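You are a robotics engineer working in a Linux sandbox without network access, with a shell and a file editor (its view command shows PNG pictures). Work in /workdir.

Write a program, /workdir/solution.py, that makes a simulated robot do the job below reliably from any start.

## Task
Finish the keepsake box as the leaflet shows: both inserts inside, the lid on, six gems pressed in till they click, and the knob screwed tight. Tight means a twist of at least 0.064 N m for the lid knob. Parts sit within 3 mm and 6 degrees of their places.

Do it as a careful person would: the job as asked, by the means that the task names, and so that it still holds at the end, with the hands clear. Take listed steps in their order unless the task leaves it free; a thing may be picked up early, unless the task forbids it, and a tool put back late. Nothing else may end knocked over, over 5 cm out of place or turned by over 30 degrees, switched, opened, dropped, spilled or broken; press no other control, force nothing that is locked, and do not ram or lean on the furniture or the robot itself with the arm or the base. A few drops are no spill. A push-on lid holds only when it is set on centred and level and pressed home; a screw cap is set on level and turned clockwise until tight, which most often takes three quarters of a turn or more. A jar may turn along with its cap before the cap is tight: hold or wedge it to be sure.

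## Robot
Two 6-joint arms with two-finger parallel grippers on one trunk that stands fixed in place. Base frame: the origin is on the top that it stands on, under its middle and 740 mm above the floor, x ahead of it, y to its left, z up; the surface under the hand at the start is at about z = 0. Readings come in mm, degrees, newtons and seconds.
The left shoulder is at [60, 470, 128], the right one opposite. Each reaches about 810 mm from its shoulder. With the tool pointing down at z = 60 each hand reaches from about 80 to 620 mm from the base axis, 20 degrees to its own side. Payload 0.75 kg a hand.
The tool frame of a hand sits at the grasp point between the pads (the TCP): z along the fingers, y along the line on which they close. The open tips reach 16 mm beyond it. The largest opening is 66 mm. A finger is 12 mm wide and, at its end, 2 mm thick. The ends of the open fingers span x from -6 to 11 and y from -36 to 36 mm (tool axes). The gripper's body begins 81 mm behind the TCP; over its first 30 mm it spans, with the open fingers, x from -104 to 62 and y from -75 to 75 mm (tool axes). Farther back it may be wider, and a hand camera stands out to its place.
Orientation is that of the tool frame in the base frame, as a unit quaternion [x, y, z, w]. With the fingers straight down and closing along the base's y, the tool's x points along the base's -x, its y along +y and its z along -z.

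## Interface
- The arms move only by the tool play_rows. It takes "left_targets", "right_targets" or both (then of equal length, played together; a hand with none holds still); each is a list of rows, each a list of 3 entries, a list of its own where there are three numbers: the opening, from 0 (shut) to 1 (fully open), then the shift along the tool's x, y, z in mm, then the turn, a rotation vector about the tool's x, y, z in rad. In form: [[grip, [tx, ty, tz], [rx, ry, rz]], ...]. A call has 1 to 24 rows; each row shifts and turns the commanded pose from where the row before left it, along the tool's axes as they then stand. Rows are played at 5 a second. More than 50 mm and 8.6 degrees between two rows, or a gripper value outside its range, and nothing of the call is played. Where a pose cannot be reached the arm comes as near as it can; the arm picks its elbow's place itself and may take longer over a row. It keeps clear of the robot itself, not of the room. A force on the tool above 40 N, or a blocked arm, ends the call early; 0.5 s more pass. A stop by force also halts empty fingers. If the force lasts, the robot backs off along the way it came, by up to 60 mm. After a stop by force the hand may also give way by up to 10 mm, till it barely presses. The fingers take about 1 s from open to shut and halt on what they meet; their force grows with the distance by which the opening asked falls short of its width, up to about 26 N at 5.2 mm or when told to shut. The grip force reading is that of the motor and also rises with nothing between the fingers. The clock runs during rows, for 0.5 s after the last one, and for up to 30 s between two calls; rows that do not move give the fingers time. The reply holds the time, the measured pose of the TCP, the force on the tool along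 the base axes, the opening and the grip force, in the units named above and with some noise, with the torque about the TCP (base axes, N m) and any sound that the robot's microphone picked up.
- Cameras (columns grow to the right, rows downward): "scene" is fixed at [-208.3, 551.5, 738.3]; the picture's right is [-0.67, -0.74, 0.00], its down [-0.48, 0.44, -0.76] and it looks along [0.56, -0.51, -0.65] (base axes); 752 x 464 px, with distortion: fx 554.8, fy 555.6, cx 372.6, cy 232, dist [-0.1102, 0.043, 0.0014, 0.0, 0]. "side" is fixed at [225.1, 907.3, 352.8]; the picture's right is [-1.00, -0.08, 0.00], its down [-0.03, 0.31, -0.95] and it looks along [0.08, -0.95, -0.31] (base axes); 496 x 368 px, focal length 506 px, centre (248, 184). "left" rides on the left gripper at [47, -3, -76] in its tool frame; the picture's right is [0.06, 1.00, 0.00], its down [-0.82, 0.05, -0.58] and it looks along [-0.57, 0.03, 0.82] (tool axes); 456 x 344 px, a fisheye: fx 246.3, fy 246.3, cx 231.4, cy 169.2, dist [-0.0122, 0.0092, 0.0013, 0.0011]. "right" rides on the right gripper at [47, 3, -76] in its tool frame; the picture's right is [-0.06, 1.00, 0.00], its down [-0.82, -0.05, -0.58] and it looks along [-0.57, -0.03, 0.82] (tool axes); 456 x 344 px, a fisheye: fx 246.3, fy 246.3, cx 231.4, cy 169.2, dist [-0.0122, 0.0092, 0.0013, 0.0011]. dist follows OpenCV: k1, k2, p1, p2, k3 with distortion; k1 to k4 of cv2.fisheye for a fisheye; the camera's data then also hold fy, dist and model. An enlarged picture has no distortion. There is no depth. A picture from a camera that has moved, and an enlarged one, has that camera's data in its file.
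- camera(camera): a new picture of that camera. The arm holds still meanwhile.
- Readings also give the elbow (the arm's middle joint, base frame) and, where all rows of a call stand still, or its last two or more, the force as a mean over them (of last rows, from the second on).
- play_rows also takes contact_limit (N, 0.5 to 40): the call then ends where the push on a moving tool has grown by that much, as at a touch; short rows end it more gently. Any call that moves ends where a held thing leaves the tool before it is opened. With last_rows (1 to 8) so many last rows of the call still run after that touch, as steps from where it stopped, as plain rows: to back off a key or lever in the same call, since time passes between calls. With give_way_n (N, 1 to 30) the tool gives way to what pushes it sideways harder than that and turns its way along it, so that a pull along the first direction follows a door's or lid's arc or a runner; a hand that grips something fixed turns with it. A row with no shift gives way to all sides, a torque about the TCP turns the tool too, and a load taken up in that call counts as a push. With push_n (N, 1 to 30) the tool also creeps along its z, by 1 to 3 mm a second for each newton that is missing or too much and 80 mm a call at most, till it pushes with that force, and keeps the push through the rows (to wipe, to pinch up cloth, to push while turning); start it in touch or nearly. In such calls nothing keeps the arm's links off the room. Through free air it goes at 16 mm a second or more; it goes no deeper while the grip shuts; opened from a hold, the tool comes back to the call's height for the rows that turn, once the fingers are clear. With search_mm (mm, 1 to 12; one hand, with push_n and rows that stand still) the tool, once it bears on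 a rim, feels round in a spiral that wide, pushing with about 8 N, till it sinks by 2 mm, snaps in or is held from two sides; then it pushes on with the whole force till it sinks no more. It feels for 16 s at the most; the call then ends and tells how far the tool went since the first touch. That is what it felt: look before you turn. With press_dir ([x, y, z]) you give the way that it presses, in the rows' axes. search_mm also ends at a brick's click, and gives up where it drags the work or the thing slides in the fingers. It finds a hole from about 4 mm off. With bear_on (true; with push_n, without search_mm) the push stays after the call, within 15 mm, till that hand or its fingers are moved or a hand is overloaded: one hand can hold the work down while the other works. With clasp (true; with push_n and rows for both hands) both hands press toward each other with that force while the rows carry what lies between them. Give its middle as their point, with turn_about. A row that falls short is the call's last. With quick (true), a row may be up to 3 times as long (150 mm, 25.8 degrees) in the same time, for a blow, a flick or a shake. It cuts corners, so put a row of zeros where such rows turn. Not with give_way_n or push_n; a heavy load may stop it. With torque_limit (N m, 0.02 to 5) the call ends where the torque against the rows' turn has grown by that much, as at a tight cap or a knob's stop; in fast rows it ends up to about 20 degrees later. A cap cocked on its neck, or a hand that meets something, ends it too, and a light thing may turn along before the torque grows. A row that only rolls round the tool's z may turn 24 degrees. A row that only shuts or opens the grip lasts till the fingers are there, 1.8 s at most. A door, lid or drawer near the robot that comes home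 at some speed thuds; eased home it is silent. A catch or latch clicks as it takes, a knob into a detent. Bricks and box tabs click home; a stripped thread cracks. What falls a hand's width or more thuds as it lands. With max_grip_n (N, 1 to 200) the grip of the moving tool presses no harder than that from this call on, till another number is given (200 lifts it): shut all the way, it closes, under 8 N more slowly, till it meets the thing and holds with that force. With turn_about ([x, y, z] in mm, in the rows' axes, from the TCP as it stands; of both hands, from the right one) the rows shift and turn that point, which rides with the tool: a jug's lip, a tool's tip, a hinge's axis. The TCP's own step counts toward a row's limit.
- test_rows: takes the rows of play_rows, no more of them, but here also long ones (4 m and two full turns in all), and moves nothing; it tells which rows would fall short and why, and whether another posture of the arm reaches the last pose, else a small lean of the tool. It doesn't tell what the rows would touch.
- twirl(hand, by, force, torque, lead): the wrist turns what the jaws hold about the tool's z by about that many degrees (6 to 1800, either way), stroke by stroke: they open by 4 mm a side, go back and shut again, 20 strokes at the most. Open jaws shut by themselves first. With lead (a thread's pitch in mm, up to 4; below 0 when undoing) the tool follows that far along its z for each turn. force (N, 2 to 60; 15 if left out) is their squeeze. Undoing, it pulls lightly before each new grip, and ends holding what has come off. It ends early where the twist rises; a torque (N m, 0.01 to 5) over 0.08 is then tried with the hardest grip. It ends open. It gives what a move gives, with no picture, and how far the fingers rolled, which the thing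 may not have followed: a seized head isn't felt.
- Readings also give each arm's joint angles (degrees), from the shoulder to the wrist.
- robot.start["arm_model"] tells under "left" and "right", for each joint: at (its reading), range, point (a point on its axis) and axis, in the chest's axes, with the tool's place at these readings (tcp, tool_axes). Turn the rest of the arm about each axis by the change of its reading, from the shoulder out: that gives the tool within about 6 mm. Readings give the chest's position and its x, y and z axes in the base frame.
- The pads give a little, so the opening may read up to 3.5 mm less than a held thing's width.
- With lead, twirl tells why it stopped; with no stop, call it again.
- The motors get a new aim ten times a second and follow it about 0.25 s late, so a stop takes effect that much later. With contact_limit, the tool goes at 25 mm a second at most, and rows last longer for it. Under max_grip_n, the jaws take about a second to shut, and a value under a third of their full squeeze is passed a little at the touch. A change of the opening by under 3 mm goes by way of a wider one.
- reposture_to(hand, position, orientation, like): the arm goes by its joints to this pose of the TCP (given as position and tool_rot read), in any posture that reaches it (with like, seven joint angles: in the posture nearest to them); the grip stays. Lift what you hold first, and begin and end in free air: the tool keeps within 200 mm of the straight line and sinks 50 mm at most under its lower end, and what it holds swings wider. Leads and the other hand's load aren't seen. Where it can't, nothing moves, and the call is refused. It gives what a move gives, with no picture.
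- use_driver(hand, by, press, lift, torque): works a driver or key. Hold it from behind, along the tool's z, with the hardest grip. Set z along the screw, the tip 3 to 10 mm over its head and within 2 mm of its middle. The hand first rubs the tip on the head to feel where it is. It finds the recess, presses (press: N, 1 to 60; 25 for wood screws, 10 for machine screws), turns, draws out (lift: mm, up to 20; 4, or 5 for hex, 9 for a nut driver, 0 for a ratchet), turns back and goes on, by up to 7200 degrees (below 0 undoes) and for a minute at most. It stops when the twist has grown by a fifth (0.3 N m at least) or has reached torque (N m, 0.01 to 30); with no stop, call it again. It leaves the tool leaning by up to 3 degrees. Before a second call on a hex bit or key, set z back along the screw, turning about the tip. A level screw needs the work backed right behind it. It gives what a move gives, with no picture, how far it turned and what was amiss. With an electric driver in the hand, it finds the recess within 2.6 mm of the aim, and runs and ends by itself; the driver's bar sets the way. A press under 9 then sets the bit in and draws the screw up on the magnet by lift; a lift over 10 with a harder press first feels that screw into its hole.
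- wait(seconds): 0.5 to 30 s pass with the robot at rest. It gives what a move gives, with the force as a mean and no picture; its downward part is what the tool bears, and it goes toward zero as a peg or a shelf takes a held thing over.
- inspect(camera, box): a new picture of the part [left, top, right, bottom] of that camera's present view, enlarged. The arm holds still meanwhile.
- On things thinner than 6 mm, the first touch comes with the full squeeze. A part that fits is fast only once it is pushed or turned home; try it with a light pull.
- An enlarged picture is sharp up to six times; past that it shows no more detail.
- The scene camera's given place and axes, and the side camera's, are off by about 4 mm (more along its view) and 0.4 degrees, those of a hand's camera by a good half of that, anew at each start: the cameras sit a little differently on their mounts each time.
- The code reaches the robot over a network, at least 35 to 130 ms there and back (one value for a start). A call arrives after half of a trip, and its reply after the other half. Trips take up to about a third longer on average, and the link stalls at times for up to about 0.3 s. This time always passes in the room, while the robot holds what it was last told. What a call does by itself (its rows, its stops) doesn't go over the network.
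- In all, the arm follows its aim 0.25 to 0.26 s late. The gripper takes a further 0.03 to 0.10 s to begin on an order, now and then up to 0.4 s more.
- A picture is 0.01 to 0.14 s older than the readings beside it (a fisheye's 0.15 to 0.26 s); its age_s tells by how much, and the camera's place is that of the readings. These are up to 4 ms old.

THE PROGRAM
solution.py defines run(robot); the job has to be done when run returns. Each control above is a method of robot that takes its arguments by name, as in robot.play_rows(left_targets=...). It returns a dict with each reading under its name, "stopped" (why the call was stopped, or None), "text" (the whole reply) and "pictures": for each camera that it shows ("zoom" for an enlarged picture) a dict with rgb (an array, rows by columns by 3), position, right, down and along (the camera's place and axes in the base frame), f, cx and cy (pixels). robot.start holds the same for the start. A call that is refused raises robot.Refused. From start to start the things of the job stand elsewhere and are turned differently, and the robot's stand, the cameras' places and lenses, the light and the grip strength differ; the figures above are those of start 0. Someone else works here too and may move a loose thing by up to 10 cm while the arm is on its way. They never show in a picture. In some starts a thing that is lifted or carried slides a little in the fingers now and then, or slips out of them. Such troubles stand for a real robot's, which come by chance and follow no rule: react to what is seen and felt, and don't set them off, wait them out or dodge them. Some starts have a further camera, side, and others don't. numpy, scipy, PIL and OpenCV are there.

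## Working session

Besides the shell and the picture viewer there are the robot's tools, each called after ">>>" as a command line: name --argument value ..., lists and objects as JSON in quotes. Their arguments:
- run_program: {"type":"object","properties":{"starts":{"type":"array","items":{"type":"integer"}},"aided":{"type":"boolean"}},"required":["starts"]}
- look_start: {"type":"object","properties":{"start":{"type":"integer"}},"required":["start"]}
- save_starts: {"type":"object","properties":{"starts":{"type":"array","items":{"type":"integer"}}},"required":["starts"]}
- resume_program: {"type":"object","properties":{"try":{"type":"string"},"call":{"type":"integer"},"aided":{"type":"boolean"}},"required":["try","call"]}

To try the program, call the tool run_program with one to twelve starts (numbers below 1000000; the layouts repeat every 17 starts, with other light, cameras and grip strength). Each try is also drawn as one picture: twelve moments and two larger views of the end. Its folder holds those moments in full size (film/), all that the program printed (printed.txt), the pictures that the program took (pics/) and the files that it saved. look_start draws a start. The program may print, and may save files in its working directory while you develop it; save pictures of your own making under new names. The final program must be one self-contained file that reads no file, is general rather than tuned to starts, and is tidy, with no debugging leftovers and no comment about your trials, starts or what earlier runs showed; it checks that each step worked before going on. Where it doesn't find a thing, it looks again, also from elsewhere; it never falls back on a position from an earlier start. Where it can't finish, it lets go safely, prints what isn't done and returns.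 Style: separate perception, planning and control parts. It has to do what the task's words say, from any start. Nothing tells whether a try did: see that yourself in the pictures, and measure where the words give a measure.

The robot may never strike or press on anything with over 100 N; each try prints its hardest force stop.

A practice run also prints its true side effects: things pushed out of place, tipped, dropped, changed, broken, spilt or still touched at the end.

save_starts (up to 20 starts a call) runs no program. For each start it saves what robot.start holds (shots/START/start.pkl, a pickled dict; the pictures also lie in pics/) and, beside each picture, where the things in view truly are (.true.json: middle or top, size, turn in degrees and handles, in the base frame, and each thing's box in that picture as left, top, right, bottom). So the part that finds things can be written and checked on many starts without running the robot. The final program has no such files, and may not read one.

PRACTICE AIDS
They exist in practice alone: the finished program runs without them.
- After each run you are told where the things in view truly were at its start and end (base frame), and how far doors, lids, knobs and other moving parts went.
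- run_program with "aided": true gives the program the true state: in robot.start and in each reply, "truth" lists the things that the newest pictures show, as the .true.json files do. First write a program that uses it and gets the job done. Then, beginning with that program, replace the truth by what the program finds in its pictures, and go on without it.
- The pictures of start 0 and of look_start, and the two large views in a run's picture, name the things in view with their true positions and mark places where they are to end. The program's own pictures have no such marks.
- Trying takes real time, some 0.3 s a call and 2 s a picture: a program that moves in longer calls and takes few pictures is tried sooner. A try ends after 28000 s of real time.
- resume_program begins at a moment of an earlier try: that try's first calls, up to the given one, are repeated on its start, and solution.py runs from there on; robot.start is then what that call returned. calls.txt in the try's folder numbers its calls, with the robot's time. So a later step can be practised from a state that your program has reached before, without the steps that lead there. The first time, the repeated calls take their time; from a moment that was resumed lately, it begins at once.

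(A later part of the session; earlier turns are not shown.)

View /workdir/v/scenes0.png

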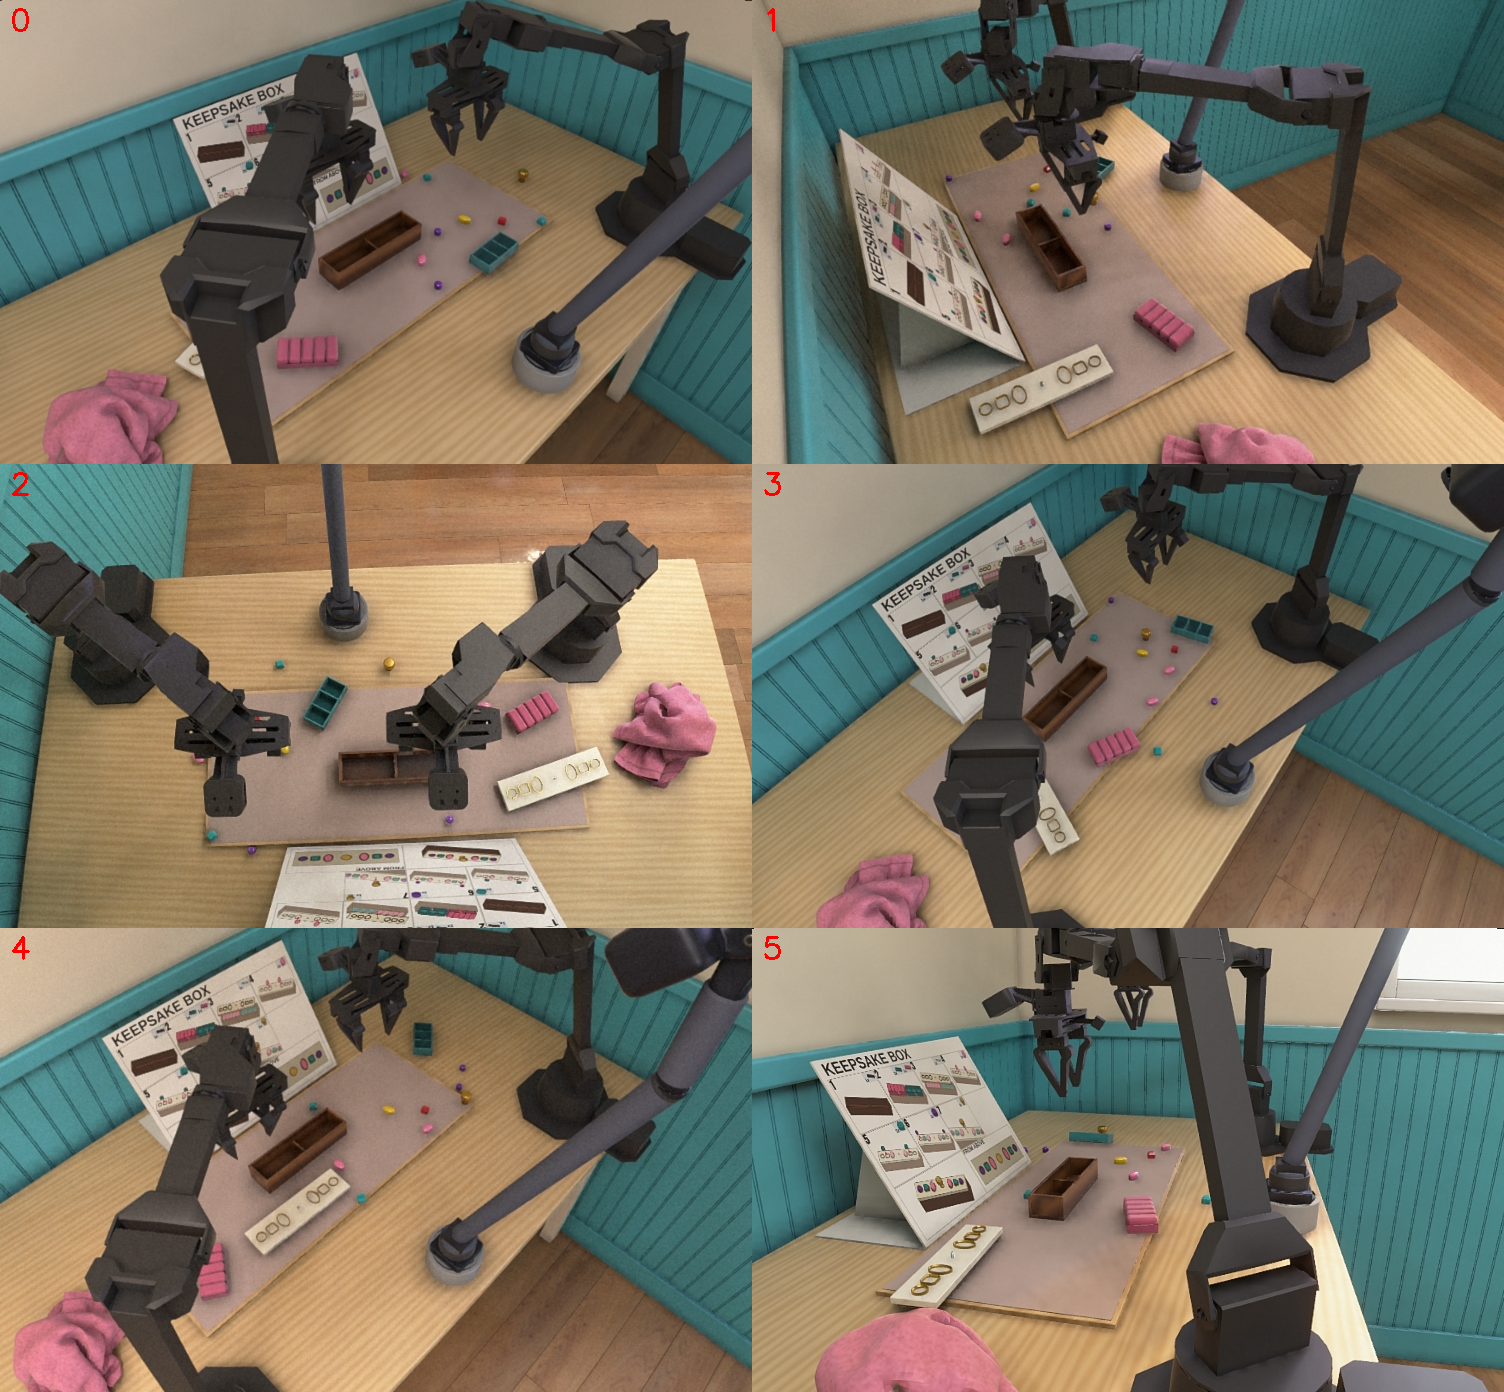

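View /workdir/v/scenes1.png

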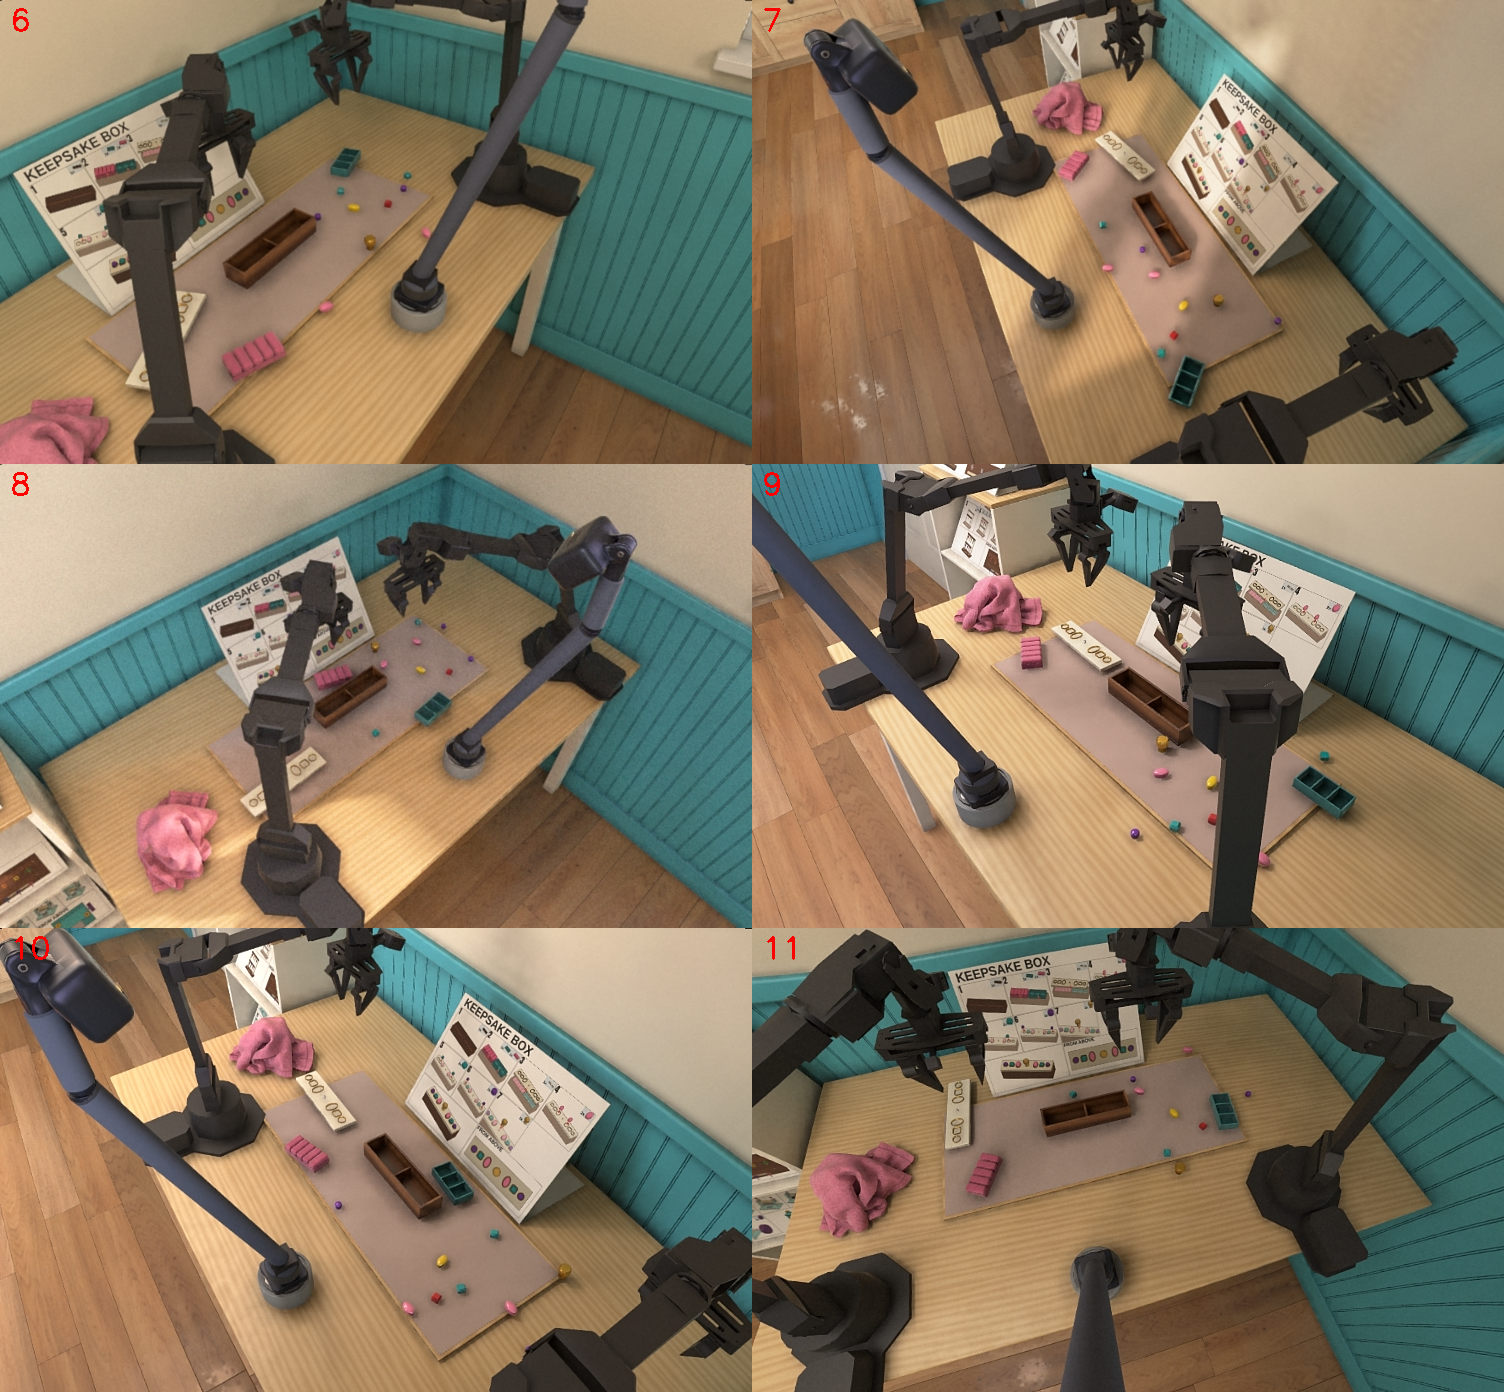

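View /workdir/v/scenes2.png

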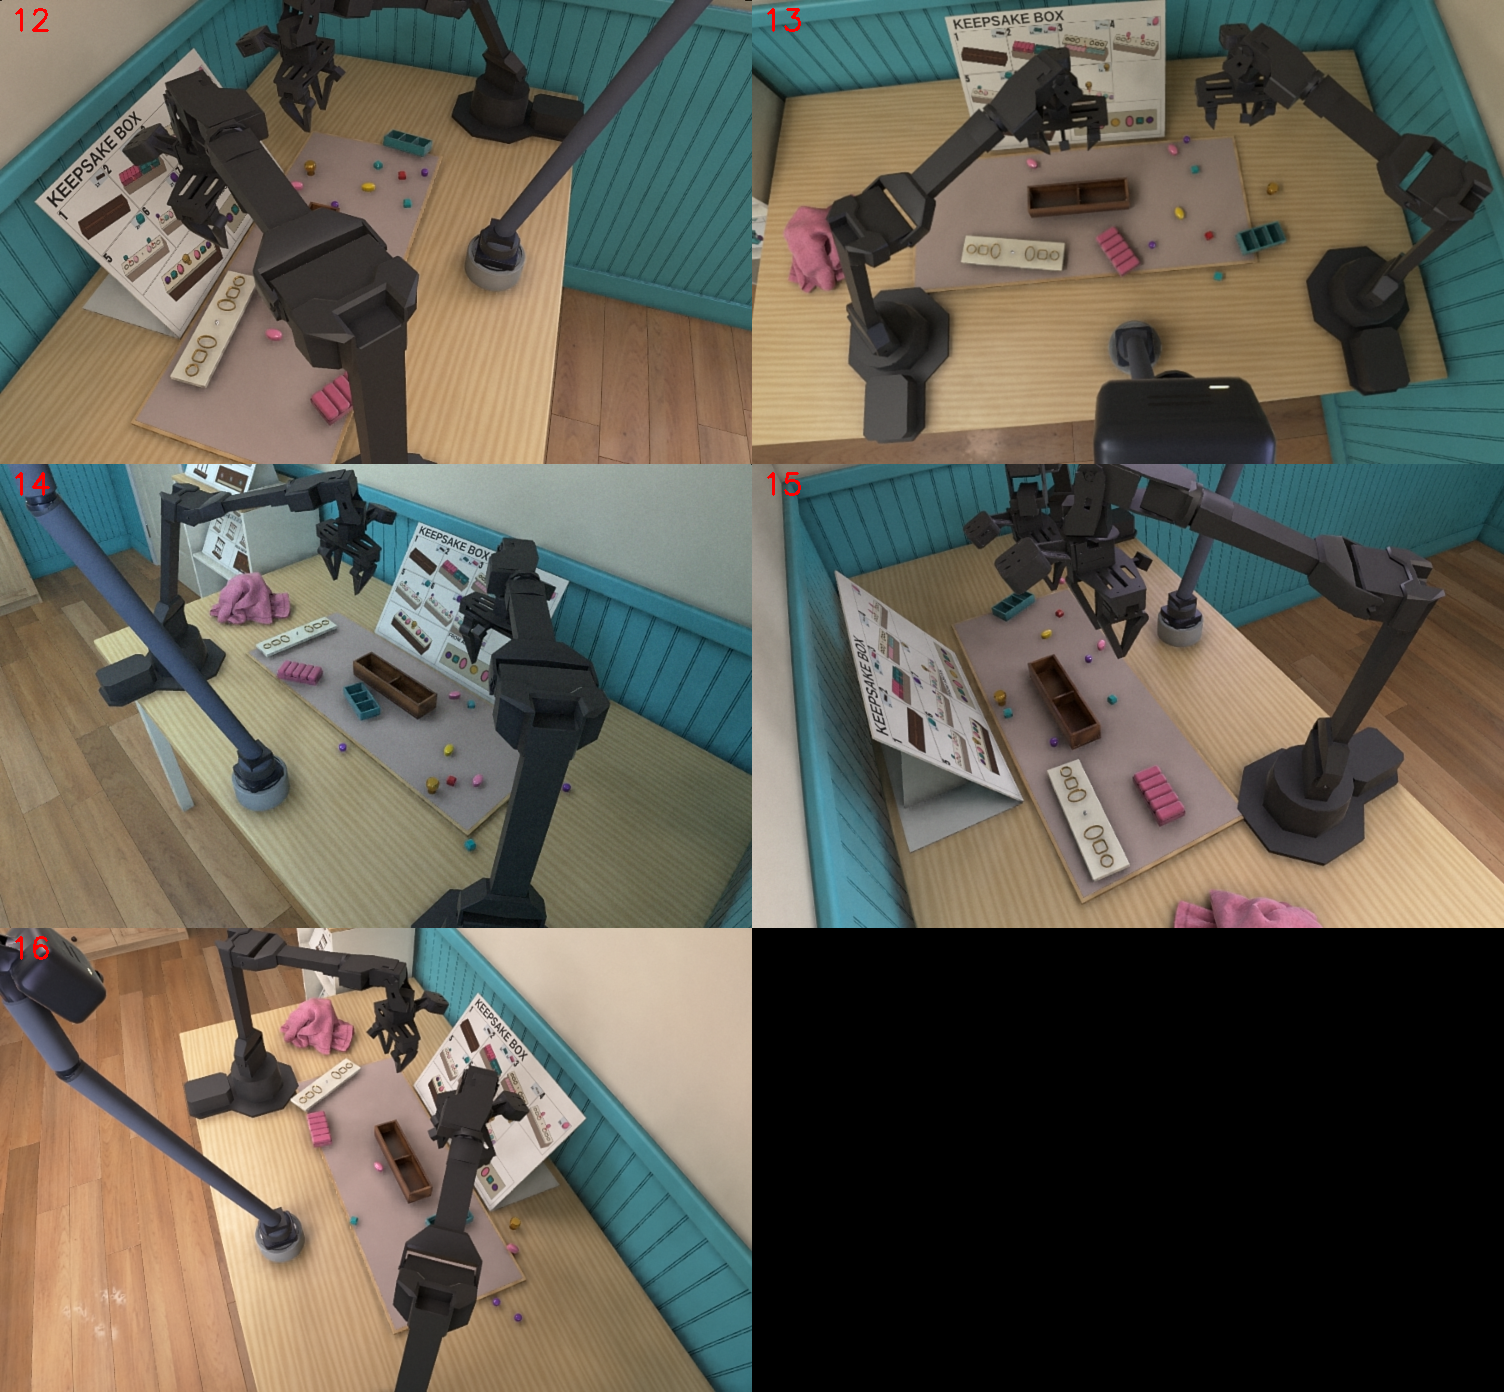

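```bash
cd /workdir && cat > solution.py <<'EOF'
import numpy as np, cv2
def save(r, name, key='zoom'):
    p=r['pictures'][key]
    cv2.imwrite(name+'.png', p['rgb'][:,:,::-1])
    print(name, {k:(v if k!='rgb' else v.shape) for k,v in p.items()})
def run(robot):
    print([m for m in dir(robot) if not m.startswith('_')])
    r=robot.inspect(camera='scene', box=[410,60,620,300]); save(r,'leaf'); print(r['text'])
    r=robot.inspect(camera='left', box=[20,160,260,344]); save(r,'leafL')
    r=robot.inspect(camera='side', box=[0,60,170,280]); save(r,'leafS')
    r=robot.camera(camera='left'); print(r['text'])
    r=robot.play_rows(left_targets=[[1,[0,0,0],[0,0,0]]]); print(r['text'], list(r['pictures']))
EOF
```

```text
(no output)
```

>>> run_program --starts '[10]' --aided true

```text
start 10: the program ran to its end; ended at 1 s after 5 calls; force stops 0; side effects: none; picture: runs/002_start10/film.png
truly, at the start (base frame, mm): ring insert middle [182.0, 256.0, 20.0], turned 105.0 degrees; earring insert middle [402.0, 15.0, 19.0], turned -97.0 degrees; keepsake box lid middle [302.0, 386.0, 20.0], turned 88.0 degrees; oval gem middle [316.0, -269.0, 14.0], turned -3.0 degrees; oval gem middle [160.0, -168.0, 14.0], turned 2.0 degrees; square gem middle [396.0, -130.0, 14.0], turned -47.0 degrees; square gem middle [265.0, -188.0, 14.0], turned 70.0 degrees; round gem middle [294.0, -346.0, 6.0], turned 23.0 degrees; round gem middle [171.0, 99.0, 14.0], turned -83.0 degrees; lid knob middle [446.0, -271.0, 22.0], turned 152.0 degrees; keepsake box middle [320.0, 87.0, 28.0], turned -90.0 degrees; pink t-shirt middle [276.0, 626.0, 32.0], its own corners (two of the hem, then the upper outer ends) [[191.0, 612.0, 2.0], [268.0, 630.0, 1.0],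 [324.0, 528.0, 1.0], [219.0, 700.0, 1.0]], the middle of its top edge [366.0, 599.0, 2.0], 20% lying open; red square gem middle [215.0, -178.0, 14.0], turned -70.0 degrees; keepsake box leaflet middle [559.0, 72.0, 133.0], turned -91.0 degrees; keepsake box project board middle [300.0, 87.0, 4.0], turned -90.0 degrees; yellow oval gem middle [270.0, -123.0, 14.0], turned -70.0 degrees
truly, at the end (base frame, mm): ring insert middle [182.0, 256.0, 20.0], turned 105.0 degrees; earring insert middle [402.0, 15.0, 19.0], turned -97.0 degrees; keepsake box lid middle [302.0, 386.0, 20.0], turned 88.0 degrees; oval gem middle [316.0, -269.0, 14.0], turned -3.0 degrees; oval gem middle [160.0, -168.0, 14.0], turned 2.0 degrees; square gem middle [396.0, -130.0, 14.0], turned -47.0 degrees; square gem middle [265.0, -188.0, 14.0], turned 70.0 degrees; round gem middle [294.0, -346.0, 6.0], turned 23.0 degrees; round gem middle [171.0, 99.0, 14.0], turned -83.0 degrees; lid knob middle [446.0, -271.0, 22.0], turned 152.0 degrees; keepsake box middle [320.0, 87.0, 28.0], turned -90.0 degrees; pink t-shirt middle [276.0, 626.0, 32.0], its own corners (two of the hem, then the upper outer ends) [[191.0, 612.0, 2.0], [268.0, 630.0, 1.0], [324.0, 528.0, 1.0], [219.0, 700.0, 1.0]], the middle of its top edge [366.0, 599.0, 2.0], 20% lying open; red square gem middle [215.0, -178.0, 14.0], turned -70.0 degrees; keepsake box leaflet middle [559.0, 72.0, 133.0], turned -91.0 degrees; keepsake box project board middle [300.0, 87.0, 4.0], turned -90.0 degrees; yellow oval gem middle [270.0, -123.0, 14.0], turned -70.0 degrees
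['Refused', 'start']
leaf {'position': array([-133.6, -511.3,  946.9]), 'right': array([ 0.8414, -0.5404,  0.    ]), 'down': array([-0.4101, -0.6386, -0.6511]), 'along': array([ 0.3518,  0.5479, -0.759 ]), 'f': 1031.2, 'cx': 103.7, 'cy': 329.9, 'age_s': 0.062, 'rgb': (459, 752, 3)}
1.86 times; it has an f, cx and cy of its own
leafL {'position': array([321.8, 346.7, 369.2]), 'right': array([-0.0605,  0.9981,  0.0081]), 'down': array([0.8265, 0.0455, 0.5611]), 'along': array([ 0.5597,  0.0407, -0.8277]), 'f': 269.5, 'cx': 417.5, 'cy': 61.9, 'age_s': 0.228, 'rgb': (456, 456, 3)}
leafS {'position': array([ 44.5, 936.4, 455.4]), 'right': array([-0.985 , -0.1725,  0.    ]), 'down': array([-0.0688,  0.393 , -0.917 ]), 'along': array([ 0.1582, -0.9032, -0.399 ]), 'f': 750.1, 'cx': 414.8, 'cy': 207.4, 'age_s': 0.06, 'rgb': (368, 496, 3)}
taken
time: 1.1
left_position: [366.9, 351.1, 293.1]
left_tool_rot: [0.001, 1.0, 0.003, -0.01]
left_wrist_force: [-2.2, 1.0, -3.0]
left_mean force: [-3.03, 1.05, -2.59]
left_moment: [0.03, -0.16, 0.03]
left_grip_width: 66.0
left_grip_force: 0.0
left_joint angles: [21.2, -3.8, 0.0, 82.0, 0.1, 103.0, 21.1]
left_elbow: [97.1, 456.1, 431.1]
right_position: [394.5, -470.1, 201.8]
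right_tool_rot: [-0.003, 1.0, -0.001, -0.011]
right_wrist_force: [1.0, -0.1, 0.3]
right_mean force: [0.77, -0.49, 0.48]
right_moment: [0.05, 0.01, 0.04]
right_grip_width: 66.0
right_grip_force: 0.2
right_joint angles: [0.0, -3.7, 0.0, 99.4, -0.1, 85.6, -0.3]
right_elbow: [100.0, -470.0, 430.8]
left joints allow a turn about the tool's z of: [190.0, -150.0]
chest position: [0.0, 0.0, 128.0]
chest axes: [[1.0, 0.0, 0.0], [0.0, 1.0, 0.0], [0.0, 0.0, 1.0]] []
```

```bash
cd /workdir && ls -R runs/002_start10 | head -60; cat runs/002_start10/calls.txt
```

```text
runs/002_start10:
calls.txt
film
film.png
leaf.png
leafL.png
leafS.png
pics
printed.txt
solution.py

runs/002_start10/film:
00_0s.png
01_0s.png
02_0s.png
03_0s.png
04_0s.png
05_0s.png
06_1s.png
07_1s.png
08_1s.png
09_1s.png
10_1s.png
11_1s.png

runs/002_start10/pics:
000_left.json
000_left.png
000_right.json
000_right.png
000_scene.json
000_scene.png
000_side.json
000_side.png
001_zoom.json
001_zoom.png
002_zoom.json
002_zoom.png
003_zoom.json
003_zoom.png
004_left.json
004_left.png
1 0.1 s inspect
2 0.1 s inspect
3 0.3 s inspect
4 0.4 s camera
5 1.1 s play_rows
```

View /workdir/runs/002_start10/leaf.png

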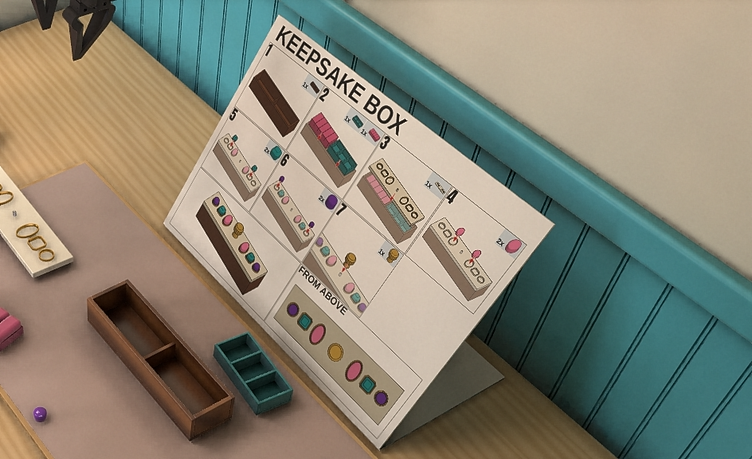

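```bash
cd /workdir && cat > solution.py <<'EOF'
import numpy as np, cv2
def proj(p, X):
    d=np.array(X,float)-p['position']
    x,y,z=d@p['right'],d@p['down'],d@p['along']
    x/=z;y/=z
    if p.get('model')=='radial':
        k=p['dist'];r2=x*x+y*y;s=1+k[0]*r2+k[1]*r2*r2
        x*=s;y*=s
    return p['f']*x+p['cx'],p['f']*y+p['cy'],z
def save(r, name, key='zoom'):
    p=r['pictures'][key]
    cv2.imwrite(name+'.png', p['rgb'][:,:,::-1])
    print(name, r['text'], p['rgb'].shape)
def zoomat(robot,cam,X,half,name):
    p=robot.start['pictures'][cam]
    u,v,z=proj(p,X); h=half*p['f']/z
    H,W=p['rgb'].shape[:2]
    hv=h*H/W
    try:
        r=robot.inspect(camera=cam, box=[int(max(0,u-h)),int(max(0,v-hv)),int(min(W,u+h)),int(min(H,v+hv))]); save(r,name)
    except Exception as e: print(name,e)
def run(robot):
    T={}
    for t in robot.start['truth']: T.setdefault(t['name'],[]).append(t)
    c=np.array(T['keepsake box leaflet'][0]['centre'])
    zoomat(robot,'scene',c+[20,110,50],150,'leaf1')
    zoomat(robot,'scene',c+[20,-110,50],150,'leaf2')
    zoomat(robot,'scene',c+[-50,110,-60],150,'leaf3')
    zoomat(robot,'scene',c+[-50,-110,-60],150,'leaf4')
    for n in ['keepsake box','keepsake box lid','ring insert','earring insert','lid knob','oval gem','square gem','round gem']:
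        for i,t in enumerate(T.get(n,[])):
            for cam in ['scene','side']:
                zoomat(robot,cam,t['centre'],max(t['size'][0]*.62,50),cam+'_'+n.replace(' ','_')+str(i))
EOF
```

```text
(no output)
```

>>> run_program --starts '[11,5]' --aided true

```text
start 11: the program ran to its end; ended at 3 s after 26 calls; force stops 0; side effects: none; picture: runs/003_start11/film.png
truly, at the start (base frame, mm): ring insert middle [278.0, 195.0, 20.0], turned -28.0 degrees; earring insert middle [289.0, -393.0, 19.0], turned 171.0 degrees; keepsake box lid middle [475.0, 248.0, 20.0], turned 177.0 degrees; oval gem middle [526.0, -394.0, 6.0], turned 155.0 degrees; oval gem middle [411.0, -211.0, 14.0], turned -35.0 degrees; square gem middle [219.0, -218.0, 14.0], turned -106.0 degrees; square gem middle [449.0, -45.0, 14.0], turned 26.0 degrees; round gem middle [332.0, -490.0, 6.0], turned -28.0 degrees; round gem middle [455.0, -208.0, 14.0], turned -33.0 degrees; lid knob middle [172.0, -231.0, 14.0], turned -162.0 degrees; keepsake box middle [370.0, -63.0, 28.0], turned -90.0 degrees; yellow oval gem middle [320.0, -273.0, 14.0], turned -70.0 degrees; keepsake box project board middle [350.0, -63.0, 4.0], turned -90.0 degrees; red square gem middle [265.0, -328.0, 14.0], turned -70.0 degrees; keepsake box leaflet middle [608.0, -48.0, 133.0], turned -89.0 degrees; pink t-shirt middle [326.0, 477.0, 32.0], its own corners (two of the hem, then the upper outer ends) [[240.0, 462.0, 2.0], [318.0, 481.0, 1.0], [374.0, 378.0, 1.0], [269.0, 550.0, 1.0]], the middle of its top edge [415.0, 449.0, 2.0], 20% lying open
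truly, at the end (base frame, mm): ring insert middle [278.0, 195.0, 20.0], turned -28.0 degrees; earring insert middle [289.0, -393.0, 19.0], turned 171.0 degrees; keepsake box lid middle [475.0, 248.0, 20.0], turned 177.0 degrees; oval gem middle [526.0, -394.0, 6.0], turned 155.0 degrees; oval gem middle [411.0, -211.0, 14.0], turned -35.0 degrees; square gem middle [219.0, -218.0, 14.0], turned -106.0 degrees; square gem middle [449.0, -45.0, 14.0], turned 26.0 degrees; round gem middle [332.0, -490.0, 6.0], turned -28.0 degrees; round gem middle [455.0, -208.0, 14.0], turned -33.0 degrees; lid knob middle [172.0, -231.0, 14.0], turned -162.0 degrees; keepsake box middle [370.0, -63.0, 28.0], turned -90.0 degrees; yellow oval gem middle [320.0, -273.0, 14.0], turned -70.0 degrees; keepsake box project board middle [350.0, -63.0, 4.0], turned -90.0 degrees; red square gem middle [265.0, -328.0, 14.0], turned -70.0 degrees; keepsake box leaflet middle [608.0, -48.0, 133.0], turned -89.0 degrees; pink t-shirt middle [326.0, 477.0, 32.0], its own corners (two of the hem, then the upper outer ends) [[240.0, 462.0, 2.0], [318.0, 481.0, 1.0], [374.0, 378.0, 1.0], [269.0, 550.0, 1.0]], the middle of its top edge [415.0, 449.0, 2.0], 20% lying open
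leaf1 4.97 times; it has an f, cx and cy of its own (459, 752, 3)
leaf2 5.28 times; it has an f, cx and cy of its own (459, 752, 3)
leaf3 5.71 times; it has an f, cx and cy of its own (459, 752, 3)
leaf4 5.99 times; it has an f, cx and cy of its own (459, 752, 3)
scene_keepsake_box0 6.82 times; it has an f, cx and cy of its own (459, 752, 3)
side_keepsake_box0 3.40 times; it has an f, cx and cy of its own (368, 496, 3)
scene_keepsake_box_lid0 6.41 times; it has an f, cx and cy of its own (459, 752, 3)
side_keepsake_box_lid0 2.42 times; it has an f, cx and cy of its own (368, 496, 3)
scene_ring_insert0 13.10 times; it has an f, cx and cy of its own (459, 752, 3)
side_ring_insert0 5.28 times; it has an f, cx and cy of its own (368, 496, 3)
scene_earring_insert0 14.61 times; it has an f, cx and cy of its own (459, 752, 3)
side_earring_insert0 9.73 times; it has an f, cx and cy of its own (368, 496, 3)
scene_lid_knob0 14.61 times; it has an f, cx and cy of its own (459, 752, 3)
side_lid_knob0 9.92 times; it has an f, cx and cy of its own (368, 496, 3)
scene_oval_gem0 14.61 times; it has an f, cx and cy of its own (459, 752, 3)
side_oval_gem0 12.40 times; it has an f, cx and cy of its own (368, 496, 3)
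scene_oval_gem1 14.61 times; it has an f, cx and cy of its own (459, 752, 3)
side_oval_gem1 10.33 times; it has an f, cx and cy of its own (368, 496, 3)
scene_square_gem0 14.61 times; it has an f, cx and cy of its own (459, 752, 3)
side_square_gem0 9.92 times; it has an f, cx and cy of its own (368, 496, 3)
scene_square_gem1 14.61 times; it has an f, cx and cy of its own (459, 752, 3)
side_square_gem1 8.98 times; it has an f, cx and cy of its own (368, 496, 3)
scene_round_gem0 14.61 times; it has an f, cx and cy of its own (459, 752, 3)
side_round_gem0 12.69 times; it has an f, cx and cy of its own (368, 496, 3)
scene_round_gem1 14.61 times; it has an f, cx and cy of its own (459, 752, 3)
side_round_gem1 10.22 times; it has an f, cx and cy of its own (368, 496, 3)

start 5: the program ran to its end; ended at 2 s after 26 calls; force stops 0; side effects: none; picture: runs/003_start5/film.png
truly, at the start (base frame, mm): ring insert middle [226.0, 63.0, 20.0], turned -74.0 degrees; earring insert middle [428.0, -386.0, 16.0], turned -2.0 degrees; keepsake box lid middle [433.0, 272.0, 20.0], turned 93.0 degrees; oval gem middle [275.0, -133.0, 14.0], turned -15.0 degrees; oval gem middle [243.0, -347.0, 14.0], turned -30.0 degrees; square gem middle [131.0, -57.0, 6.0], turned -3.0 degrees; square gem middle [432.0, 8.0, 14.0], turned 11.0 degrees; round gem middle [510.0, -293.0, 6.0], turned 135.0 degrees; round gem middle [556.0, -279.0, 6.0], turned 110.0 degrees; lid knob middle [417.0, -452.0, 14.0], turned -130.0 degrees; keepsake box middle [370.0, -13.0, 28.0], turned -90.0 degrees; keepsake box project board middle [350.0, -13.0, 4.0], turned -90.0 degrees; yellow oval gem middle [320.0, -223.0, 14.0], turned -70.0 degrees; red square gem middle [265.0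, -278.0, 14.0], turned -70.0 degrees; keepsake box leaflet middle [602.0, 12.0, 133.0], turned -90.0 degrees
truly, at the end (base frame, mm): ring insert middle [226.0, 63.0, 20.0], turned -74.0 degrees; earring insert middle [428.0, -386.0, 16.0], turned -2.0 degrees; keepsake box lid middle [433.0, 272.0, 20.0], turned 93.0 degrees; oval gem middle [275.0, -133.0, 14.0], turned -15.0 degrees; oval gem middle [243.0, -347.0, 14.0], turned -30.0 degrees; square gem middle [131.0, -57.0, 6.0], turned -3.0 degrees; square gem middle [432.0, 8.0, 14.0], turned 11.0 degrees; round gem middle [510.0, -293.0, 6.0], turned 135.0 degrees; round gem middle [556.0, -279.0, 6.0], turned 110.0 degrees; lid knob middle [417.0, -452.0, 14.0], turned -130.0 degrees; keepsake box middle [370.0, -13.0, 28.0], turned -90.0 degrees; keepsake box project board middle [350.0, -13.0, 4.0], turned -90.0 degrees; yellow oval gem middle [320.0, -223.0, 14.0], turned -70.0 degrees; red square gem middle [265.0, -278.0, 14.0], turned -70.0 degrees; keepsake box leaflet middle [602.0, 12.0, 133.0], turned -90.0 degrees
leaf1 3.54 times; it has an f, cx and cy of its own (459, 752, 3)
leaf2 4.52 times; it has an f, cx and cy of its own (459, 752, 3)
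leaf3 3.70 times; it has an f, cx and cy of its own (459, 752, 3)
leaf4 4.66 times; it has an f, cx and cy of its own (459, 752, 3)
scene_keepsake_box0 4.90 times; it has an f, cx and cy of its own (459, 752, 3)
side_keepsake_box0 6.53 times; it has an f, cx and cy of its own (368, 496, 3)
scene_keepsake_box_lid0 3.50 times; it has an f, cx and cy of its own (459, 752, 3)
side_keepsake_box_lid0 5.84 times; it has an f, cx and cy of its own (368, 496, 3)
scene_ring_insert0 9.74 times; it has an f, cx and cy of its own (459, 752, 3)
side_ring_insert0 13.14 times; it has an f, cx and cy of its own (368, 496, 3)
scene_earring_insert0 14.78 times; it has an f, cx and cy of its own (459, 752, 3)
side_earring_insert0 16.00 times; it has an f, cx and cy of its own (368, 496, 3)
scene_lid_knob0 14.90 times; it has an f, cx and cy of its own (459, 752, 3)
side_lid_knob0 16.00 times; it has an f, cx and cy of its own (368, 496, 3)
scene_oval_gem0 13.93 times; it has an f, cx and cy of its own (459, 752, 3)
side_oval_gem0 16.00 times; it has an f, cx and cy of its own (368, 496, 3)
scene_oval_gem1 14.90 times; it has an f, cx and cy of its own (459, 752, 3)
side_oval_gem1 16.00 times; it has an f, cx and cy of its own (368, 496, 3)
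scene_square_gem0 12.68 times; it has an f, cx and cy of its own (459, 752, 3)
side_square_gem0 16.00 times; it has an f, cx and cy of its own (368, 496, 3)
scene_square_gem1 12.65 times; it has an f, cx and cy of its own (459, 752, 3)
side_square_gem1 16.00 times; it has an f, cx and cy of its own (368, 496, 3)
scene_round_gem0 14.90 times; it has an f, cx and cy of its own (459, 752, 3)
side_round_gem0 16.00 times; it has an f, cx and cy of its own (368, 496, 3)
scene_round_gem1 14.90 times; it has an f, cx and cy of its own (459, 752, 3)
side_round_gem1 16.00 times; it has an f, cx and cy of its own (368, 496, 3)
```

```bash
cd /workdir && cat > mont.py <<'EOF'
import sys,cv2,numpy as np
def mont(files,out,cols,w=None,label=True):
    ims=[cv2.imread(f) if isinstance(f,str) else f for f in files]
    w=w or max(i.shape[1] for i in ims)
    ims=[cv2.resize(i,(w,int(round(i.shape[0]*w/i.shape[1]))),interpolation=cv2.INTER_AREA if i.shape[1]>w else cv2.INTER_CUBIC) for i in ims]
    h=max(i.shape[0] for i in ims)
    cells=[]
    for f,i in zip(files,ims):
        c=np.zeros((h,w,3),np.uint8);c[:i.shape[0]]=i
        if label and isinstance(f,str): cv2.putText(c,f.split('/')[-1][:-4],(4,14),0,0.45,(0,255,0),1)
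        cells.append(c)
    while len(cells)%cols: cells.append(cells[0]*0)
    cv2.imwrite(out,np.vstack([np.hstack(cells[i:i+cols]) for i in range(0,len(cells),cols)]))
if __name__=='__main__':
    mont(sys.argv[4:],sys.argv[1],int(sys.argv[2]),int(sys.argv[3]))
EOF
python3 mont.py v/a.png 2 700 runs/003_start11/leaf[1-4].png; R=runs/003_start5; S=runs/003_start11; python3 mont.py v/b.png 3 480 $R/scene_keepsake_box0.png $R/scene_keepsake_box_lid0.png $R/scene_ring_insert0.png $S/side_keepsake_box_lid0.png $S/scene_keepsake_box0.png $S/scene_earring_insert0.png $S/side_lid_knob0.png $S/side_oval_gem0.png $S/side_oval_gem1.png $S/side_square_gem1.png $S/side_round_gem1.png $R/scene_square_gem0.png
```

```text
(no output)
```

View /workdir/v/a.png

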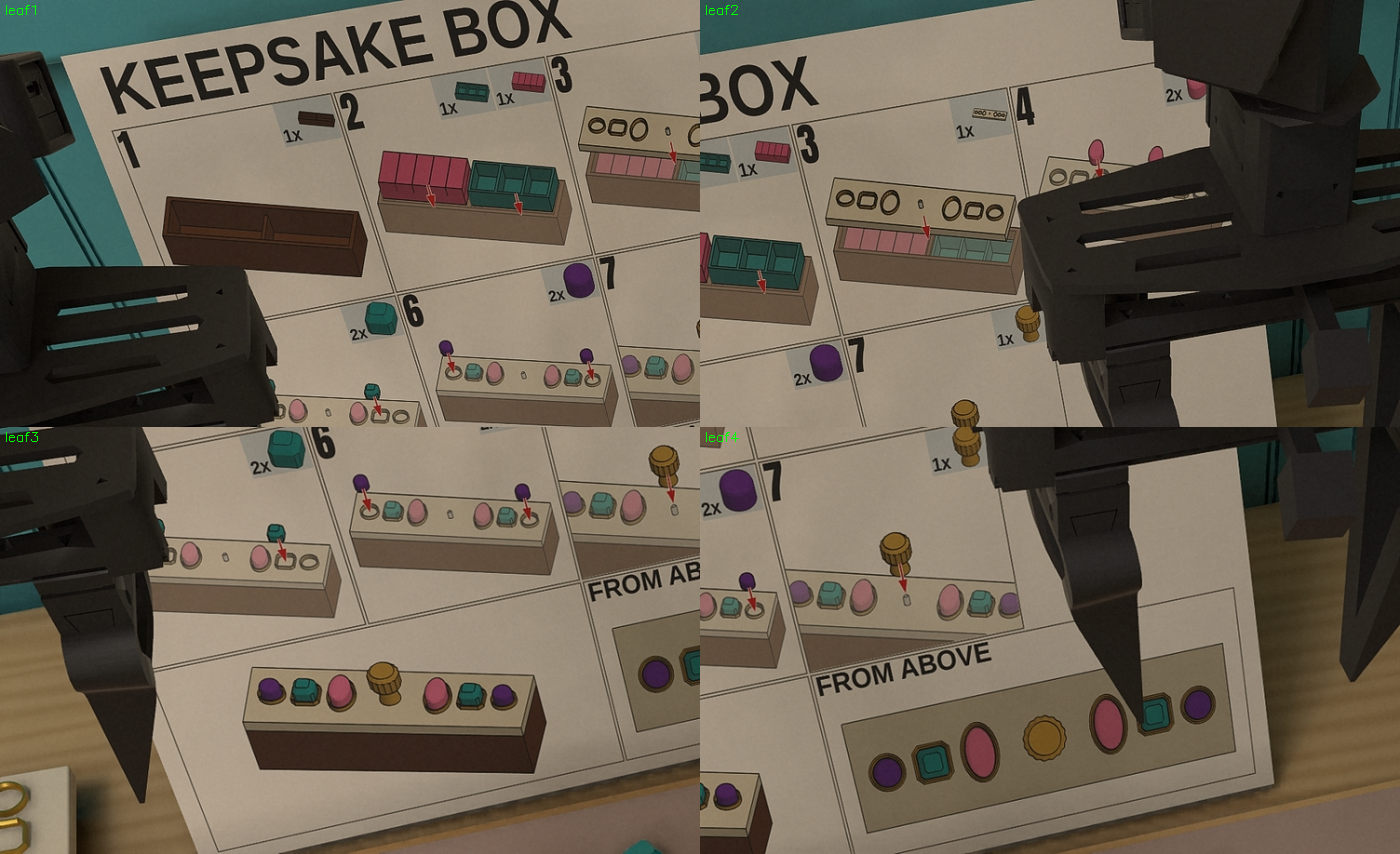

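View /workdir/v/b.png

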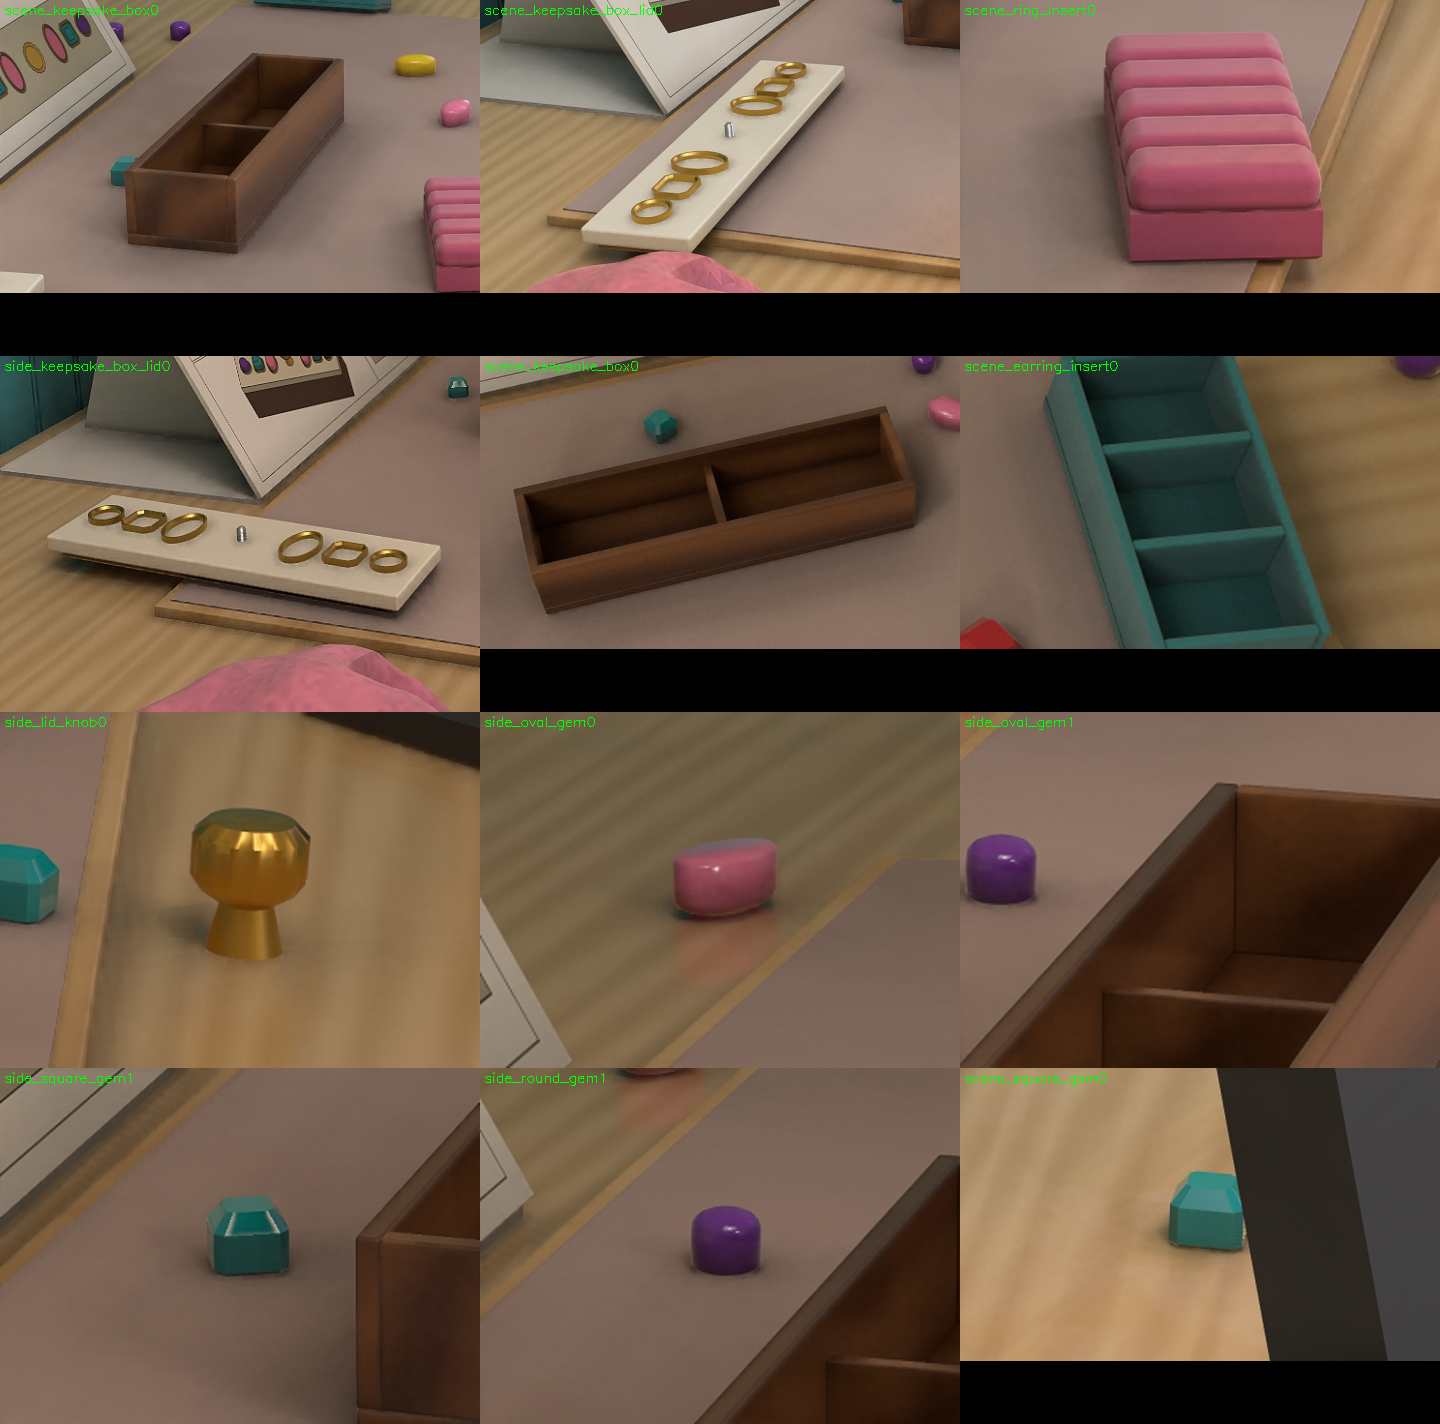

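```bash
cd /workdir
cat > solution.py <<'EOF'
import numpy as np, cv2, pickle
from scipy.spatial.transform import Rotation as Rot
LOG=[]
class Arm:
    def __init__(s,robot,side):
        s.robot=robot;s.side=side;s.read(robot.start);s.cp=s.p.copy();s.cR=s.R.copy();s.grip=1.0
    def read(s,r):
        s.p=np.array(r[s.side+'_position'],float);s.R=Rot.from_quat(r[s.side+'_tool_rot']).as_matrix();s.last=r
    def goto(s,p,R=None,step=25,still=0,tag='',**kw):
        R=s.cR if R is None else R
        p=np.array(p,float)
        rv=Rot.from_matrix(s.cR.T@R).as_rotvec()
        n=max(1,int(np.ceil(np.linalg.norm(p-s.cp)/step)),int(np.ceil(np.degrees(np.linalg.norm(rv))/7)))
        rows=[];Rk=s.cR;d=(p-s.cp)/n
        for i in range(n):
            rows.append([s.grip,list(map(float,Rk.T@d)),list(map(float,rv/n))]);Rk=Rk@Rot.from_rotvec(rv/n).as_matrix()
        rows+=[[s.grip,[0,0,0],[0,0,0]]]*still
        for i in range(0,len(rows),24):
            r=s.robot.play_rows(**{s.side+'_targets':rows[i:i+24]},**kw)
        s.cp=p;s.cR=R;s.read(r)
        LOG.append(dict(tag=tag,side=s.side,cp=p,cR=R,r={k:v for k,v in r.items() if k!='pictures'}))
        return r
    def pic(s,tag,box=None):
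        r=s.robot.camera(camera=s.side) if box is None else s.robot.inspect(camera=s.side,box=box)
        LOG.append(dict(tag=tag,side=s.side,cp=s.cp,cR=s.cR,r=r,pic=True,last={k:v for k,v in s.last.items() if k!='pictures'}))
def down(yaw=0,tilt=0,roll=0):
    return Rot.from_euler('z',yaw,degrees=True).as_matrix()@np.diag([-1.,1,-1])@Rot.from_euler('yx',[tilt,roll],degrees=True).as_matrix()
def run(robot):
    L=Arm(robot,'left');Rr=Arm(robot,'right')
    try:
        Rr.goto([300,-300,230],tag='park')
        L.goto([330,120,200],down(),tag='a')
        for i in range(3): L.goto(L.cp,tag='still',still=2)
        L.pic('p')
        L.goto([330,90,130],down(),tag='b')
        for i in range(2): L.goto(L.cp,tag='still',still=2)
        L.pic('p')
        for ax in range(3):
            for sg in (1,-1,-1,1):
                for i in range(5):
                    d=np.zeros(3);d[ax]=sg*1.0
                    L.goto(L.cp+d,tag='step%d'%ax,still=1)
        L.pic('p')
        for w in (0.6,0.24,0.0,1.0):
            L.grip=w;L.goto(L.cp,tag='grip');L.goto(L.cp,tag='grip',still=2);L.pic('grip%.2f'%w,[150,80,310,200])
    finally:
        pickle.dump(LOG,open('log.pkl','wb'))
EOF
```

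```text
(no output)
```

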